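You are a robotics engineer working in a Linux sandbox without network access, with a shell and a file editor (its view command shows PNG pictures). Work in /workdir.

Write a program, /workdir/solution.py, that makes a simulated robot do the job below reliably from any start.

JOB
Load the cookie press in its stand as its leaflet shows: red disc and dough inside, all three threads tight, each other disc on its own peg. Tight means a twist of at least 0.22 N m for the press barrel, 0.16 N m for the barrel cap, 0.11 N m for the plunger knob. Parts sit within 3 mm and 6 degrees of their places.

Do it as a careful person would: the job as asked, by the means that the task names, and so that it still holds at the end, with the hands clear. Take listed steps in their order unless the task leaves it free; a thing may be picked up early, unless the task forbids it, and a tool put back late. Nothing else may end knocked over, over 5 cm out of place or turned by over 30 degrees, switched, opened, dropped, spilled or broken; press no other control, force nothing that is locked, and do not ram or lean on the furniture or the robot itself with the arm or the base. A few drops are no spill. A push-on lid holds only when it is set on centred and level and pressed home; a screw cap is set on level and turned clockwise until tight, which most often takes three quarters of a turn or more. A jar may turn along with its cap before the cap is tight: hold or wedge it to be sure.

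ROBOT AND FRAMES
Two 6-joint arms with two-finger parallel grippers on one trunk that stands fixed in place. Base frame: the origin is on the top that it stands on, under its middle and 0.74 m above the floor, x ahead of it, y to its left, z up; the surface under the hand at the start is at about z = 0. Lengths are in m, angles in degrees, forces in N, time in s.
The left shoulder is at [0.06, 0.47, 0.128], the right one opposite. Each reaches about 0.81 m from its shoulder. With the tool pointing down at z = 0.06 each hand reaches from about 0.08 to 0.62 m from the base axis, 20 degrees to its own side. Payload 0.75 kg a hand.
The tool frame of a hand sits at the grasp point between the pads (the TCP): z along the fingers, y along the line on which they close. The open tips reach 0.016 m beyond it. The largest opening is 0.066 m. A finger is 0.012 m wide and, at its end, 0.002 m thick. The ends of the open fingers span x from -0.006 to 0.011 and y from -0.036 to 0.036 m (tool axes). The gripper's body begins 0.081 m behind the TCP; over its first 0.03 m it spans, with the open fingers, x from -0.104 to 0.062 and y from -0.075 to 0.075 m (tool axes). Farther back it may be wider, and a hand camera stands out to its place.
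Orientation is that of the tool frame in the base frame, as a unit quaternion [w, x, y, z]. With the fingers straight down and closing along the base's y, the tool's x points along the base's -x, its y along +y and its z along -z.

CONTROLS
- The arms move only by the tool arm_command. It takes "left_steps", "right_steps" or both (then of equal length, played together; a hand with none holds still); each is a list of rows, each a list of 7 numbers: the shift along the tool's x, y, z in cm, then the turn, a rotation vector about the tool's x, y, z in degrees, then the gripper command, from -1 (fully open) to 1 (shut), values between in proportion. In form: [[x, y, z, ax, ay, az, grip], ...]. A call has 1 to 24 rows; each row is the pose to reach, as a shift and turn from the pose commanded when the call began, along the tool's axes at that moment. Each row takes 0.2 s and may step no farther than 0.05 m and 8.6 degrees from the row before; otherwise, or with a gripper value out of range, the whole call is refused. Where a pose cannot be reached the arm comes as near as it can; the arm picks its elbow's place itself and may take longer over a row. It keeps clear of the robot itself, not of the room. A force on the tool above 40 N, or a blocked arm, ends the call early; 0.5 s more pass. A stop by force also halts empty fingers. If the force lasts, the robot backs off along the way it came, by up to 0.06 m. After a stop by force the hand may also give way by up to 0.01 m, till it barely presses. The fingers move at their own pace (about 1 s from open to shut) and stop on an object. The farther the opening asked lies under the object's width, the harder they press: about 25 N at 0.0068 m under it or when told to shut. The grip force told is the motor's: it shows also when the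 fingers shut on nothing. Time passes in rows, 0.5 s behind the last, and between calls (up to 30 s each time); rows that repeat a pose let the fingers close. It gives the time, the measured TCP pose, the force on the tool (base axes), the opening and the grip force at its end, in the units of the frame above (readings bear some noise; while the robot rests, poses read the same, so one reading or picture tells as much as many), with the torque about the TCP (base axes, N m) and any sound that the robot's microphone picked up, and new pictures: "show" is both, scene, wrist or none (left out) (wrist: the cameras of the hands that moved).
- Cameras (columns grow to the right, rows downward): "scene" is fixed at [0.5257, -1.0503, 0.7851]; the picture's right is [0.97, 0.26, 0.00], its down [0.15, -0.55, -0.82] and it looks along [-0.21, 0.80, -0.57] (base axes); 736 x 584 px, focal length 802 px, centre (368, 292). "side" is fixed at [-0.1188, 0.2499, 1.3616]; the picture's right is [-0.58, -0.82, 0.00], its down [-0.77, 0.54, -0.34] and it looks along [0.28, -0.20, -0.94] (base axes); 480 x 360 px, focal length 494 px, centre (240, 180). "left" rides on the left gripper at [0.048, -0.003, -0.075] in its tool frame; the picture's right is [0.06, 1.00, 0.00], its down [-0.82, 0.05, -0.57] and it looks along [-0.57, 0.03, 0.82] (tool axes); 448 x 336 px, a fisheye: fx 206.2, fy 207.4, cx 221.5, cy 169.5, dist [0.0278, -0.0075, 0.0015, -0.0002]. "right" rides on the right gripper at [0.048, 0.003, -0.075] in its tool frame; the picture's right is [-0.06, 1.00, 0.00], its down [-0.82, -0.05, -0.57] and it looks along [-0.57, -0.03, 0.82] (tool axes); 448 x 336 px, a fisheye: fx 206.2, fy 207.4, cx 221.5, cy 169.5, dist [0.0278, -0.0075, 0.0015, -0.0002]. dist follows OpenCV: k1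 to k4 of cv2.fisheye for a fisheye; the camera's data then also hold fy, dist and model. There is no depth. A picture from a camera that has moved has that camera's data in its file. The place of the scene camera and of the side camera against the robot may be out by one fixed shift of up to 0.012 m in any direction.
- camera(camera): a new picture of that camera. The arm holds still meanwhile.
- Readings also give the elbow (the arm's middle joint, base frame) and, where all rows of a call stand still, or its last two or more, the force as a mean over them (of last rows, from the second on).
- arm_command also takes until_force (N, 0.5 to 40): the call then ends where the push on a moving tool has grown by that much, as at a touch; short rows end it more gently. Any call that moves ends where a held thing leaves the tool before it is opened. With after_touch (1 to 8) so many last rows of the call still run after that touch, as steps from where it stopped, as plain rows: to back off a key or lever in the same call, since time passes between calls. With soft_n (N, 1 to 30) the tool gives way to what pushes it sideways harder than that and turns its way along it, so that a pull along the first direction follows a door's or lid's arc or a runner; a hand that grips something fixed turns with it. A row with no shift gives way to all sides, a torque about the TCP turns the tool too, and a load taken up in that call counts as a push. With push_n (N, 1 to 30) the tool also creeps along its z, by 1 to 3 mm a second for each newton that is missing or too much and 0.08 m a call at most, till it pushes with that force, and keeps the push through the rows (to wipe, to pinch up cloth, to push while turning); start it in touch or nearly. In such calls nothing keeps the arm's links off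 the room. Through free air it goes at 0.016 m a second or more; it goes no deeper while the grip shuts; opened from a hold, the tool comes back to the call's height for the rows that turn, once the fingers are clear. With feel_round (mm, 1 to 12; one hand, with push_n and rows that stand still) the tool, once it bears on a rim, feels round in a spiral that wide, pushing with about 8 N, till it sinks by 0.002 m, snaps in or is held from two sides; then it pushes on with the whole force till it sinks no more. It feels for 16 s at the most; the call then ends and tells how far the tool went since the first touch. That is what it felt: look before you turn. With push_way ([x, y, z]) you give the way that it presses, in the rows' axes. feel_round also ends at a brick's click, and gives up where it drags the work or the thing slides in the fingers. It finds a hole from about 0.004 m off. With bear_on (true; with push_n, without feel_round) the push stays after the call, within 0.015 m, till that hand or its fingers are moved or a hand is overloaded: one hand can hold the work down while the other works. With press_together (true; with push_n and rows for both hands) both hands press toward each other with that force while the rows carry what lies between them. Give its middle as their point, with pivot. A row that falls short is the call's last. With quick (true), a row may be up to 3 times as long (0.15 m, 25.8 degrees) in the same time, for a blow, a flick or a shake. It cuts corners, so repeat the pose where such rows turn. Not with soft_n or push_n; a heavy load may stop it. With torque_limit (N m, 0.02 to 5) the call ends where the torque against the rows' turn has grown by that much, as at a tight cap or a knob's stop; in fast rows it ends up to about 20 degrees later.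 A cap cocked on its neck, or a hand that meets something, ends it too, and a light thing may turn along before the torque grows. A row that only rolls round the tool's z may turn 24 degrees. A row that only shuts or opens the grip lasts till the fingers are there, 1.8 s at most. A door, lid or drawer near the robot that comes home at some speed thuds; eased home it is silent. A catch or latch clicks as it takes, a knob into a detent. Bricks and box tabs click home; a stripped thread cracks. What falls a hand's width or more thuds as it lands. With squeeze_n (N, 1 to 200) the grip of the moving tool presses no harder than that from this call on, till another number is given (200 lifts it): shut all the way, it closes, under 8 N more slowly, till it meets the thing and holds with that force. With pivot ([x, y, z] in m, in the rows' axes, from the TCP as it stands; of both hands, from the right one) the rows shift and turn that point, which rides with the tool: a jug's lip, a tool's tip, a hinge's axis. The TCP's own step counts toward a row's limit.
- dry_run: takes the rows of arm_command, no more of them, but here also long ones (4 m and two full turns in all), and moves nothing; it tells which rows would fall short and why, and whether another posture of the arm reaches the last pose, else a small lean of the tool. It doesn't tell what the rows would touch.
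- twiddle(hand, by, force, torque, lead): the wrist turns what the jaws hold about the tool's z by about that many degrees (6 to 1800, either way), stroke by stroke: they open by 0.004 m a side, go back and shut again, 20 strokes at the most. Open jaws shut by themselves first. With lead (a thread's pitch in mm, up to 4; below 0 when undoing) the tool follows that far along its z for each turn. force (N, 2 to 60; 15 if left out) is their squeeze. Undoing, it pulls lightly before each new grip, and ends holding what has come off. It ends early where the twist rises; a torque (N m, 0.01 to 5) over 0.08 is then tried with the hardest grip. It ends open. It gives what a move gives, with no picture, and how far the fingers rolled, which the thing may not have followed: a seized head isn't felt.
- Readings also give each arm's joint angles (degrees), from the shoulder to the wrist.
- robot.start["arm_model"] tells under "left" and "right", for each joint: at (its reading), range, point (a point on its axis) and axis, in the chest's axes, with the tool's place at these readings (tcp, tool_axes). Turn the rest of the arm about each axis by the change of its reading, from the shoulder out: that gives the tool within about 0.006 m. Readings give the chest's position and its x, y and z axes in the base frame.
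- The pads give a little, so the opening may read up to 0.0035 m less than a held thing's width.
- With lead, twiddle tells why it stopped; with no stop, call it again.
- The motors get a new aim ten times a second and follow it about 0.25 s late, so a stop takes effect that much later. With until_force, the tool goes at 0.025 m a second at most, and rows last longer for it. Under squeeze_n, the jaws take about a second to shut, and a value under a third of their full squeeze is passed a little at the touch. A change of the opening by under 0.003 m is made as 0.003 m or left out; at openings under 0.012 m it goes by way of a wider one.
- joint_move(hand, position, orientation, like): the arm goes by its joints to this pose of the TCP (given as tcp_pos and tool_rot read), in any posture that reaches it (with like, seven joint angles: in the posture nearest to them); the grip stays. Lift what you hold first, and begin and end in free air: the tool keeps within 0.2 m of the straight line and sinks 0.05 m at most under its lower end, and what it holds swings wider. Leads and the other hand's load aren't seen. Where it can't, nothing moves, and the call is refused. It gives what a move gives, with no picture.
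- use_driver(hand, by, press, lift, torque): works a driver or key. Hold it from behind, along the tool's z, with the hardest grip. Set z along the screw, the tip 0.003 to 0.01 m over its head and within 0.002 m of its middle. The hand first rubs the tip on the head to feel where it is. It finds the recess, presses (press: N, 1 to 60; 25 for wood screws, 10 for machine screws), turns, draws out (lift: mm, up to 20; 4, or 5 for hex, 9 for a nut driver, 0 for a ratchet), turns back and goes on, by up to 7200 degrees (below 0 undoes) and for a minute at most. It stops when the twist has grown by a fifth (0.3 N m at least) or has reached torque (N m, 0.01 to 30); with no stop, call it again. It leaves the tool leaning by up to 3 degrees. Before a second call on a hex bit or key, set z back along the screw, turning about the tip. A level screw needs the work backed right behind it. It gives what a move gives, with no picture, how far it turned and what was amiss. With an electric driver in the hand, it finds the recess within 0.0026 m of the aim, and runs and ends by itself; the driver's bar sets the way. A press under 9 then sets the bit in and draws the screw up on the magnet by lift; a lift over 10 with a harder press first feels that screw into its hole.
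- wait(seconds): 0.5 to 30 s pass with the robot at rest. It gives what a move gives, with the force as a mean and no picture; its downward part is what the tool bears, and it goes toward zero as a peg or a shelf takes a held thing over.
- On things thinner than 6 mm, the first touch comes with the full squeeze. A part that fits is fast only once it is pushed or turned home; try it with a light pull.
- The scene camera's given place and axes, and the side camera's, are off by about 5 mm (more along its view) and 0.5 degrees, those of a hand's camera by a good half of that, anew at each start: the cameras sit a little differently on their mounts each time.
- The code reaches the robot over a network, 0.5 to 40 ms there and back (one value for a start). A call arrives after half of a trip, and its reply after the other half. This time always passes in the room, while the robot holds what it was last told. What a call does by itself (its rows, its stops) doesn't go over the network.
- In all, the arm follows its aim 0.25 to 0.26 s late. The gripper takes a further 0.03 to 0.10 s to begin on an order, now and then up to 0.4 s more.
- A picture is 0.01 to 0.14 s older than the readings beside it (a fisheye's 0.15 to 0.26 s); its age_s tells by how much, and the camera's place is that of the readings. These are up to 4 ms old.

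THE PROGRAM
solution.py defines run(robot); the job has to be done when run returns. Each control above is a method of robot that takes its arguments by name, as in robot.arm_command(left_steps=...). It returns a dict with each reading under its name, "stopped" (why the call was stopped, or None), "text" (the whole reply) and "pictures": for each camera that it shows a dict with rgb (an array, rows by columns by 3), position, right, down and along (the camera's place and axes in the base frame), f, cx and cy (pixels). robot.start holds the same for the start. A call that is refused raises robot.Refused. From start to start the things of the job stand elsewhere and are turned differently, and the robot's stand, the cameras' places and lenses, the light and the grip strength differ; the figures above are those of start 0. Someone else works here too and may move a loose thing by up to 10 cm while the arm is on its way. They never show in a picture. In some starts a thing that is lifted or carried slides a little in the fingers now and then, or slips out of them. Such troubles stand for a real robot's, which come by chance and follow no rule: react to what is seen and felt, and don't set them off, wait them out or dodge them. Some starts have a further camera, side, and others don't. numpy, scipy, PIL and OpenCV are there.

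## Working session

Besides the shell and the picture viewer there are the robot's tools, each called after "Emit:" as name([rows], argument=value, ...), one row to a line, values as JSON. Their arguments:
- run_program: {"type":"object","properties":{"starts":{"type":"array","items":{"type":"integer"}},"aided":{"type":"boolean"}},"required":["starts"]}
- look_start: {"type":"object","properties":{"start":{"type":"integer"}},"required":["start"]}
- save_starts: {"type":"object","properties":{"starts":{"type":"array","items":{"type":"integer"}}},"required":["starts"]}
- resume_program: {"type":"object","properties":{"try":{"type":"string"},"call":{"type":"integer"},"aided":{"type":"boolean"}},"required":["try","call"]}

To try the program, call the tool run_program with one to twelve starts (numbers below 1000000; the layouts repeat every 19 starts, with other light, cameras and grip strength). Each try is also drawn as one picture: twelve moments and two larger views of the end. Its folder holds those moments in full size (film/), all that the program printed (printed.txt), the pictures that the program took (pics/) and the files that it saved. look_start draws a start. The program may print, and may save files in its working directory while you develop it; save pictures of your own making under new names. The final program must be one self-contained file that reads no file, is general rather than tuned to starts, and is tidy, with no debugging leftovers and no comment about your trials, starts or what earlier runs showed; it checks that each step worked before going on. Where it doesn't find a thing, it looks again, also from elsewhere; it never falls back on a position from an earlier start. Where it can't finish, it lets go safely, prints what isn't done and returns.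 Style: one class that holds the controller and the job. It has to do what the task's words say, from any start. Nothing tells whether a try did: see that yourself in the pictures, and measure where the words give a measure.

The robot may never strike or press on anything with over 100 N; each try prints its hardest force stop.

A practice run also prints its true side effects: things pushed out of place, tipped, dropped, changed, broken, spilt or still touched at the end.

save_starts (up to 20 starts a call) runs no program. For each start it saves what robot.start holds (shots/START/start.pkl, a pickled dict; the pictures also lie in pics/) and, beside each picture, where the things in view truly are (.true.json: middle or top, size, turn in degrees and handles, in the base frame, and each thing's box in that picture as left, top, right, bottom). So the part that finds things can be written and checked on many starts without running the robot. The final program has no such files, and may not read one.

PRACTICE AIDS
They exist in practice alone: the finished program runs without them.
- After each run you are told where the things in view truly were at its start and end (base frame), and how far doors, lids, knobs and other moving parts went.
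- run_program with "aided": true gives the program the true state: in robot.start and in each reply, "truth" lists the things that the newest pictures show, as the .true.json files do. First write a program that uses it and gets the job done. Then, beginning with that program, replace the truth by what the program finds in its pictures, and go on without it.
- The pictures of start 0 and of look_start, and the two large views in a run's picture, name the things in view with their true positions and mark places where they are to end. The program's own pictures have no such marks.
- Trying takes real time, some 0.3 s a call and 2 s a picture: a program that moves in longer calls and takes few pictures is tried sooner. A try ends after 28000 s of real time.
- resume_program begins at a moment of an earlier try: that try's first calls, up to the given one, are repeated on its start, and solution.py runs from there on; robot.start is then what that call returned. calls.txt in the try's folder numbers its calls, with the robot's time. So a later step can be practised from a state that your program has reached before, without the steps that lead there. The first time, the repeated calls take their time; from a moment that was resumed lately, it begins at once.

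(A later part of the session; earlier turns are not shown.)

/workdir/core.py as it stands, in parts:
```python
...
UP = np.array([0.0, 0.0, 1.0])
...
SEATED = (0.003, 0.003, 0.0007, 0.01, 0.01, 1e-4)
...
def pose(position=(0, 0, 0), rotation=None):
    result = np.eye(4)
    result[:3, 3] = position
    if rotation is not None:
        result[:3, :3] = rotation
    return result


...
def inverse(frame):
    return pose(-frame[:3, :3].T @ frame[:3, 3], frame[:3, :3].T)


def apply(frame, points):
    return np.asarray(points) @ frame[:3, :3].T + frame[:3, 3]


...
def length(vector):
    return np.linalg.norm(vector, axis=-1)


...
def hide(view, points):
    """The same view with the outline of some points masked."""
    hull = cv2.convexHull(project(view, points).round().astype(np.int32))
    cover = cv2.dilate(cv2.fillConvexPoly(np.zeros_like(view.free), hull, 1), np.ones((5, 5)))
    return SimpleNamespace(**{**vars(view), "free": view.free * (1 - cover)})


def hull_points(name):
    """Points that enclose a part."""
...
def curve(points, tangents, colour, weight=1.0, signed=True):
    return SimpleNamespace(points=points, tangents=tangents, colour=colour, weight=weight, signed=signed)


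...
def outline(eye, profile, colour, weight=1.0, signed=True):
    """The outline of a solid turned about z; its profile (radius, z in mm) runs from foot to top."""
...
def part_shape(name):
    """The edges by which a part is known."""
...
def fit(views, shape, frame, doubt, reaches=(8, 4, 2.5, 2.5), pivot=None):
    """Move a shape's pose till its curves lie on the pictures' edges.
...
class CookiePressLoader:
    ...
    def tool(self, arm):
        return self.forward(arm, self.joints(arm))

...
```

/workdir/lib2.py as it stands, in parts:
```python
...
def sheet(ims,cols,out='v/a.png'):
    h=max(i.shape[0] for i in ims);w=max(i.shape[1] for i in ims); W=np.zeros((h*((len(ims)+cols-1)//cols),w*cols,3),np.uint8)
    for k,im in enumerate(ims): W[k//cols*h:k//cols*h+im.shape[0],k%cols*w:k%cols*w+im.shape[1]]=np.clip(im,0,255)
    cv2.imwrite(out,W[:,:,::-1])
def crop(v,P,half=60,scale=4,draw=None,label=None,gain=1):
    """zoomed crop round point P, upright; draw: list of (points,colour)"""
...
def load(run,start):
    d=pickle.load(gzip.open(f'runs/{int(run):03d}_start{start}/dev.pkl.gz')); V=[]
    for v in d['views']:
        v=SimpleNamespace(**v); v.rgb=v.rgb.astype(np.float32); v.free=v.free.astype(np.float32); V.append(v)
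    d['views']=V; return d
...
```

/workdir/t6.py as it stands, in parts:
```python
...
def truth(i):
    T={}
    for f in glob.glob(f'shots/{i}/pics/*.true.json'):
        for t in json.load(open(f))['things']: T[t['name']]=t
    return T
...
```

```bash
cd /workdir && cut -c1-200 runs/052_start0/printed.txt | head -75; cat > t30.py <<'E'
from lib2 import *
d=load(52,0); V=[v for v in d['views'] if v.held=='knob' and not hasattr(v,'tag')]
print([v.n for v in V])
ims=[crop(v,(0.269,-0.081,0.15),85,2.6,label=v.n,gain=1.1) for v in V[-3:]]
sheet(ims,3)
E
python3 t30.py
```

```text
  TRUTH ring [ 0.9 -0.4] z22 t0 y-98 | red [ 0.4 -1.7] z25 t0 y-85 | barrel [ 0.9 -0.4] z31 t0 y-95
 plan dough 1.71 left lean 30
   [423] sight dough 0.96/76 0.96/76 err [-1.5  0.7 -0.1] tilt 0.0
   [426] sight dough 0.97/78 0.97/78 err [-2.   1.2 -0. ] tilt 0.0
   [432] held dough 1.00/60 1.00/59 change [ 0.3 -0.4 -1. ] 0.1 err [-1.3  0.2  0.8] foot 59.8 tilt 0.3 0 F [0.9, -0.3, -3.1]
   [436] stand True 0.99/53 err [-1.   1.5 -0.2] -0.2
   [436] sight barrel 0.99/68 0.99/68 err [-1.6  1.7 -0.3] tilt 0.2
   [442] held dough 0.85/60 0.85/61 change [ 1.4  0.9 -0.1] 0.2 err [-1.5  0.5 -1.2] foot 142.8 tilt 0.4 1 F [1.8, -4.3, -0.4]
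   [447] held dough 0.77/61 0.79/61 change [ 0.5 -0.1 -0.5] 2.1 err [-1.7  0.2 -1.2] foot 117.8 tilt 1.9 0 F [-0.4, -0.4, -0.4]
   [453] stand True 0.92/100 err [-1.5  1.4 -0.2] -0.0
   [453] sight dough 0.51/78 0.53/78 err None tilt None
 inspect dough None
  TRUTH ring [ 0.9 -0.4] z22 t0 y-98 | red [ 0.4 -1.7] z25 t0 y-85 | barrel [ 0.9 -0.4] z31 t0 y-95 | dough [ 1.3 -1.3] z31 t0 y93
== checkpoint dough call 454 t=555.4
 plan plunger 0.49 right lean 15
   [462] sight plunger 0.86/94 0.86/94 err [-1.9  0.8 -0. ] tilt 0.0
   [465] sight plunger 0.84/94 0.84/94 err [-2.1  0.7 -0. ] tilt 0.0
   [472] held plunger 0.68/86 0.66/87 change [ 2.  -0.4 -2.2] 0.8 err [-1.  -1.2  1.5] foot 70.5 tilt 0.9 0 F [-1.0, -5.0, -1.5]
   [477] stand True 0.89/76 err [-2.   1.8 -0.4] -0.1
   [477] sight barrel 1.00/26 1.00/26 err [-0.7  1.2 -0.4] tilt 0.2
   [483] held plunger 0.54/86 0.54/86 change [0. 0. 0.] 0.0 err [-2.7 -0.6  2. ] foot 145.0 tilt 0.6 1 F [1.9, 1.8, -0.3]
   [489] held plunger 0.61/86 0.54/86 change [-0.3 -0.6 -0.1] 0.3 err [-1.9 -0.6  2. ] foot 119.0 tilt 0.5 1 F [0.0, 0.2, 0.7]
   [498] stand True 0.89/98 err [-1.3  1.5  0. ] -0.1
   [498] sight plunger 0.77/96 0.77/96 err [-0.8  1.2 -0.1] tilt 0.5
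 inspect plunger (array([ 0.41,  1.63, -0.16]), np.float64(0.4760446227997834))
  TRUTH ring [-0.  -0.8] z22 t0 y-98 | red [ 0.8 -2.6] z25 t0 y-85 | barrel [-0.  -0.8] z31 t0 y-95 | dough [ 1.3 -1.3] z31 t0 y93 | plunger [ 0.4 -1.7] z91 t0 y37
== checkpoint plunger call 499 t=612.6
 plan cap 0.45 right lean 15
   [506] sight cap 0.97/88 0.98/88 err [-2.1  0.8 -0.6] tilt 0.0
   [509] sight cap 0.84/91 0.85/91 err [-2.   0.6 -0.8] tilt 0.0
   [515] held cap 1.00/72 1.00/72 change [-1.6 -0.8  1.5] 0.4 err [-1.7  0.7 -1.3] foot 55.2 tilt 0.7 0 F [0.7, 0.9, -1.2]
   [518] stand True 0.87/77 err [-0.7  1.5  0.4] -0.3
   [518] sight barrel 0.88/34 0.88/34 err [-1.1  1.3  0.4] tilt 0.2
   [524] held cap 1.00/72 1.00/72 change [-0.1 -0.1  0.1] 0.5 err [-1.1  0.5 -1.1] foot 179.4 tilt 0.4 0 F [0.2, 0.0, 0.4]
   [529] held cap 0.88/73 0.89/73 change [-0.2  0.  -0.2] 0.4 err [-1.5  1.5 -0.9] foot 151.6 tilt 0.1 0 F [-0.8, 0.7, 1.6]
   [532] held cap 0.83/72 0.83/72 change [ 0.2 -0.1  0.1] 0.2 err [-0.7  0.9 -1.4] foot 143.1 tilt 0.4 0 F [-1.0, 0.1, 0.6]
   [536] held cap 0.72/73 0.72/73 change [-0.3  0.2  0.2] 0.5 err [-1.1  0.6 -1. ] foot 122.5 tilt 0.6 0 F [0.1, 2.1, -0.8]
   [541] stand True 0.88/96 err [-1.3  0.4  0.1] -0.1
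   [541] sight cap 0.89/92 0.89/92 err [-0.7  1.8 -1.4] tilt 0.1
 inspect cap (array([ 0.67,  0.41, -2.  ]), np.float64(0.09131272444319545))
  TRUTH ring [-0.4  0.1] z22 t0 y-98 | red [-0.9 -1.2] z25 t0 y-85 | barrel [-0.4  0.1] z31 t0 y-95 | dough [-0.  -0.8] z31 t0 y93 | plunger [-0.4  0.1] z91 t0 y39 | cap [-0.4  0.1] z124 t0 y161
== checkpoint cap call 542 t=665.4
 plan screw cap 1.49 right lean 0 stroke 320 holder [-61.  33. 111.  30. -52. -17.] lean 85
   [547] stand True 0.88/70 err [-1.1  0.2 -0.6] -0.1
   [547] sight cap 0.91/91 0.91/91 err [-0.8  0.8 -1.2] tilt 0.2
   [561] sight cap 0.81/88 0.81/88 err [-0.7  1.5 -1.4] tilt 0.3
   [571] stroke 320 False push 0  TRUTH cap [-0.9  1. ] z121 t0 y-158 | barrel [-0.9  1. ] z31 t0 y-95
   [576] sight cap 0.84/88 0.84/88 err [-1.   1.5 -1.6] tilt 0.2
   [585 arm_command t=744.1] stopped in row 9 (right hand): the torque grew by the amount asked; the commanded pose is now the measured one
   [587] stroke 223 True push 0  TRUTH cap [-0.9  1. ] z119 t0 y-17 | barrel [-0.9  1. ] z31 t0 y-94
   [592] sight cap 0.83/88 0.83/88 err [-1.5  1.6 -1.4] tilt 0.2
   [598 arm_command t=761.4] stopped in row 3 (right hand): the torque grew by the amount asked; the commanded pose is now the measured one
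   [600] stroke 2 True push 0  TRUTH cap [-0.9  1. ] z119 t0 y-15 | barrel [-0.9  1. ] z31 t0 y-93
== checkpoint cap_tight call 605 t=772.0
 plan knob 0.58 left lean 20
   [612] sight knob 0.85/53 0.85/53 err [-1.5  0.9 -0.5] tilt 0.0
   [615] sight knob 0.96/54 0.96/54 err [-1.7  0.9 -0.5] tilt 0.0
   [624] held knob 1.00/41 1.00/41 change [ 1.   0.7 -1.4] 0.5 err [-2.8  2.3  1.1] foot 58.6 tilt 0.5 0 F [-0.7, 0.1, -1.6]
   [629] stand True 1.00/57 err [-0.8  0.6 -0.3] -0.2
   [629] sight cap 0.91/90 0.91/90 err [-1.3  1.2 -1.5] tilt 0.1
== checkpoint hover call 632 t=808.0
   [635] held knob 1.00/41 1.00/41 change [ 0.5 -0.1 -0.5] 0.4 err [-1.8  2.3  0.7] foot 193.2 tilt 0.3 0 F [2.0, -6.2, 2.1]
   [642] held knob 1.00/42 1.00/42 change [ 0.  -0.3  0.4] 0.2 err [-1.6  1.8  0.7] foot 177.2 tilt 0.6 1 F [2.0, -3.7, 2.3]
OFF (0, 5)  TRUTH knob [-5. -2.] z176 t1 y-103 | plunger [-0.9  1. ] z87 t0 y41
  TRUTH knob [-5.9 -2.5] z197 t1 y-103 | plunger [-0.9  1. ] z91 t0 y41
   [650] held knob 1.00/42 1.00/42 change [-0.3 -0.  -0.2] 0.2 err [-1.7  2.3  0.2] foot 193.7 tilt 0.1 1 F [2.0, -4.2, 1.0]
   [658] held knob 0.98/42 0.98/42 change [ 0.   0.3 -0.1] 1.0 err [-1.6  2.6  0.1] foot 176.6 tilt 0.2 1 F [2.5, -5.2, 4.9]
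OFF (0, -4)  TRUTH knob [1.4 3.2] z176 t1 y-103 | plunger [-0.9  1. ] z86 t0 y41
  TRUTH knob [1.8 2.3] z195 t1 y-103 | plunger [-0.9  1. ] z91 t0 y41
   [666] held knob 0.98/42 0.98/42 change [ 0.1  0.1 -0.2] 0.0 err [-1.5  2.   0.4] foot 191.9 tilt 0.1 1 F [3.0, -6.4, 1.9]
   [676] held knob 1.00/42 1.00/42 change [-0.2 -0.3  0.2] 1.0 err [-1.5  1.5  0.5] foot 177.0 tilt 0.1 1 F [1.5, -5.0, 3.1]
OFF (4, 0)  TRUTH knob [-3.9  5.1] z176 t1 y-104 | plunger [-0.9  1. ] z87 t0 y41
  TRUTH knob [-4.3  6. ] z198 t1 y-104 | plunger [-0.9  1. ] z91 t0 y41
   [684] held knob 0.98/42 0.98/42 change [-0.   0.1 -0.4] 0.4 err [-1.8  1.8  0.6] foot 193.1 tilt 0.7 1 F [1.3, -4.0, 0.6]
   [692] held knob 1.00/42 1.00/42 change [ 0.1 -0.1  0.2] 0.2 err [-2.   1.8  0.8] foot 178.3 tilt 1.5 2 F [-0.2, -1.5, 0.1]
[646, 662, 680, 696, 713, 730, 746, 763]
```

View /workdir/v/a.png

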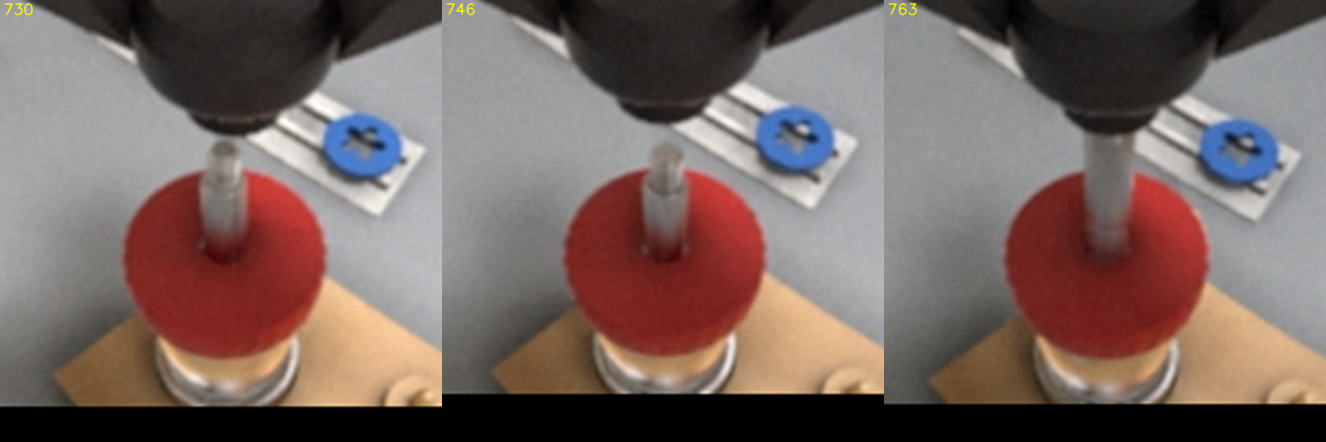

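```bash
cd /workdir && cat > t31.py <<'E'
from lib2 import *
d=load(52,0)
def rod_shape(eye):
    return [curve(e.points,-e.tangents,'red') for e in outline(eye,[(5.8,50),(5.8,76.5)],'red')[-2:]]
ims=[]
for v in d['views']:
    if v.held=='knob' and v.n>625:
        F=v.places['cap']@pose((0,0,0.091-0.119))
        w=hide(v,apply(v.tool@v.grasp,hull_points('knob')))
        cap=fit([w],part_shape('cap'),v.places['cap'],SEATED,(5,2.5,2.5))
        r=fit([w],rod_shape,F,(.0015,.0015,1e-4,1e-4,1e-4,1e-4),(6,4,2.5,2.5))
        tp=np.array(v.truth['press plunger']['centre'])
        T=v.tool[:3,1]; X=np.cross(T,UP)
        print(v.n,getattr(v,'tag',None),f'{r.share:.2f}/{r.visible:.0f}','rod y,x',((r.pose-F)[:3,3]@np.c_[T,X]*1e3).round(1),'cap',f'{cap.share:.2f}',((cap.pose-v.places['cap'])[:3,3]@np.c_[T,X,UP]*1e3).round(1),'knob',((v.tool@v.grasp-F)[:3,3]@np.c_[T,X]*1e3).round(1))
        if v.n in (629,635,642,750,759,763): ims.append(crop(w,(0.269,-0.081,0.15),45,5,draw=[(apply(r.pose,c.points),(0,255,0)) for c in rod_shape(apply(inverse(r.pose),v.pose[:3,3]))],label=v.n,gain=1.1))
sheet(ims,3)
E
python3 t31.py
```

```text
629 cap 0.50/12 rod y,x [-1.1  0.9] cap 0.91 [-0.2  0.9 -0.5] knob [-93.7  -2. ]
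635 held 0.87/10 rod y,x [-0.3 -0.8] cap 0.88 [ 0.2  0.4 -1.3] knob [0.  0.4]
642 held 1.00/3 rod y,x [-0.5  0.1] cap 0.82 [ 0.   0.6 -1.2] knob [ 5.7 -0.2]
646 None 0.91/11 rod y,x [-0.3 -0. ] cap 0.87 [-0.1  0.7 -1.5] knob [ 6.5 -0.1]
650 held 1.00/10 rod y,x [-0.3 -0.3] cap 0.86 [ 0.   0.8 -1.5] knob [ 0.8 -0.5]
658 held 1.00/1 rod y,x [ 0.3 -0.1] cap 0.89 [ 0.4  0.4 -1.1] knob [-2.6 -0.8]
662 None 0.90/10 rod y,x [-0.3 -0.7] cap 0.85 [ 0.1  0.5 -1.4] knob [-1.8 -1.4]
666 held 1.00/8 rod y,x [-0.2 -0.2] cap 0.86 [ 0.2  0.6 -1.4] knob [ 0.8 -0.6]
676 held 0.83/6 rod y,x [-0.4  0.1] cap 0.85 [ 0.1  0.6 -1.1] knob [0.7 4.9]
680 None 0.83/12 rod y,x [-0.2 -0.6] cap 0.87 [ 0.1  0.4 -1.8] knob [0.2 5.4]
684 held 0.80/10 rod y,x [ 0.2 -0.9] cap 0.86 [ 0.2  0.5 -1.1] knob [ 3. -1.]
692 held 1.00/2 rod y,x [-0.8  0.1] cap 0.86 [ 0.1  0.7 -1. ] knob [-0.  -3.6]
696 None 1.00/12 rod y,x [-0.1 -0.2] cap 0.88 [ 0.1  0.7 -1.4] knob [-0.1 -3. ]
700 held 0.83/12 rod y,x [-0.2 -0.3] cap 0.88 [-0.   0.8 -1.6] knob [-0.2  0.5]
709 held 0.67/3 rod y,x [-0.3  0.1] cap 0.80 [ 0.1  0.4 -1.2] knob [3.9 0.3]
713 None 0.92/12 rod y,x [-0.1 -0.9] cap 0.88 [ 0.1  0.5 -1.4] knob [ 3.3 -0.2]
717 held 0.80/10 rod y,x [-0.1 -0.6] cap 0.85 [ 0.2  0.7 -1.5] knob [1.2 0.1]
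726 held 0.75/4 rod y,x [-0.3 -0.2] cap 0.83 [-0.1  0.6 -1.5] knob [-1.7 -0.1]
730 None 0.92/12 rod y,x [-0.2 -0.7] cap 0.86 [ 0.   0.7 -1.6] knob [-2.3 -0.2]
734 held 0.82/11 rod y,x [ 0.2 -0.5] cap 0.87 [ 0.3  0.6 -1.3] knob [-0.8  0.3]
742 held 0.60/5 rod y,x [-0.6  0.6] cap 0.85 [ 0.1  0.5 -1.2] knob [-0.3  1.4]
746 None 0.92/12 rod y,x [-0.1 -0.8] cap 0.87 [ 0.2  0.5 -1.6] knob [1.8 0.9]
750 held 0.92/12 rod y,x [-0.4 -0.7] cap 0.86 [-0.1  0.6 -1.5] knob [ 0.2 -0.1]
759 held 0.67/4 rod y,x [-0.7 -0.1] cap 0.77 [ 0.2  0.7 -1.1] knob [-0.7 -0.8]
763 None 0.92/12 rod y,x [-0.1 -0.5] cap 0.89 [ 0.3  1.1 -1.6] knob [-0.6 -1.5]
```

View /workdir/v/a.png

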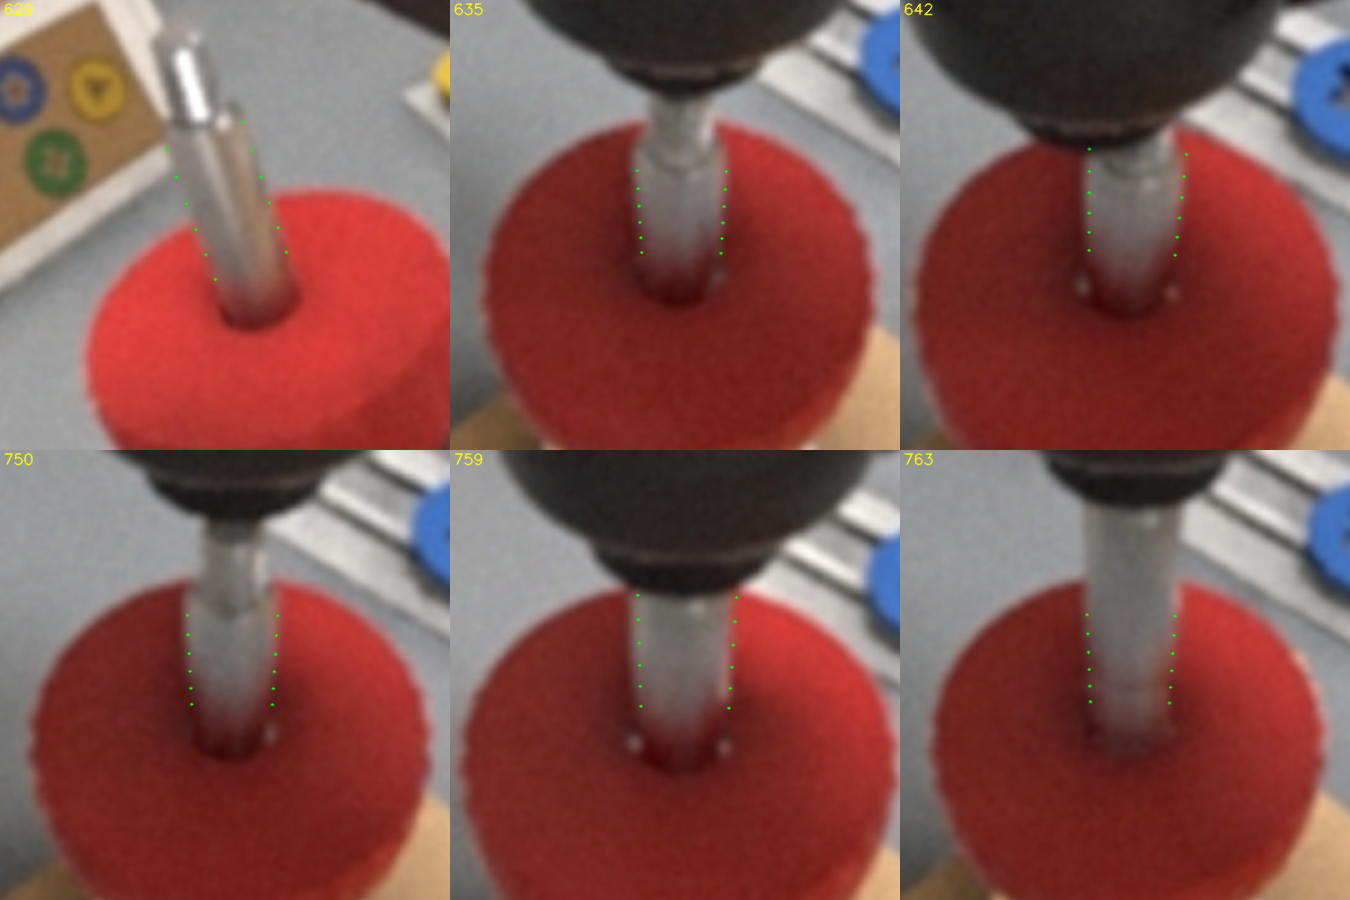

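```bash
cd /workdir && cat > t32.py <<'E'
from lib2 import *
ims=[]
d=load(47,0)
for v in d['views']:
    if 140<v.n<200 and getattr(v,'tag',None) in('ring','red') and 'ring' in v.places and v.places['ring'][2,3]>.01 and length(v.places['ring'][:2,3]-v.pose[:2,3])<.2 and length(v.places[v.tag][:2,3]-(0.269,-0.081))<.02: ims.append(crop(v,(0.269,-0.081,0.04),50,3.3,label=f'{v.n} {v.tag}'))
d=load(52,0)
for v in d['views']:
    if v.n in (436,453,477,498,541): ims.append(crop(v,(0.269,-0.081,0.08),75,2.2,label=v.n))
sheet(ims,4)
E
python3 t32.py
```

```text
(no output)
```

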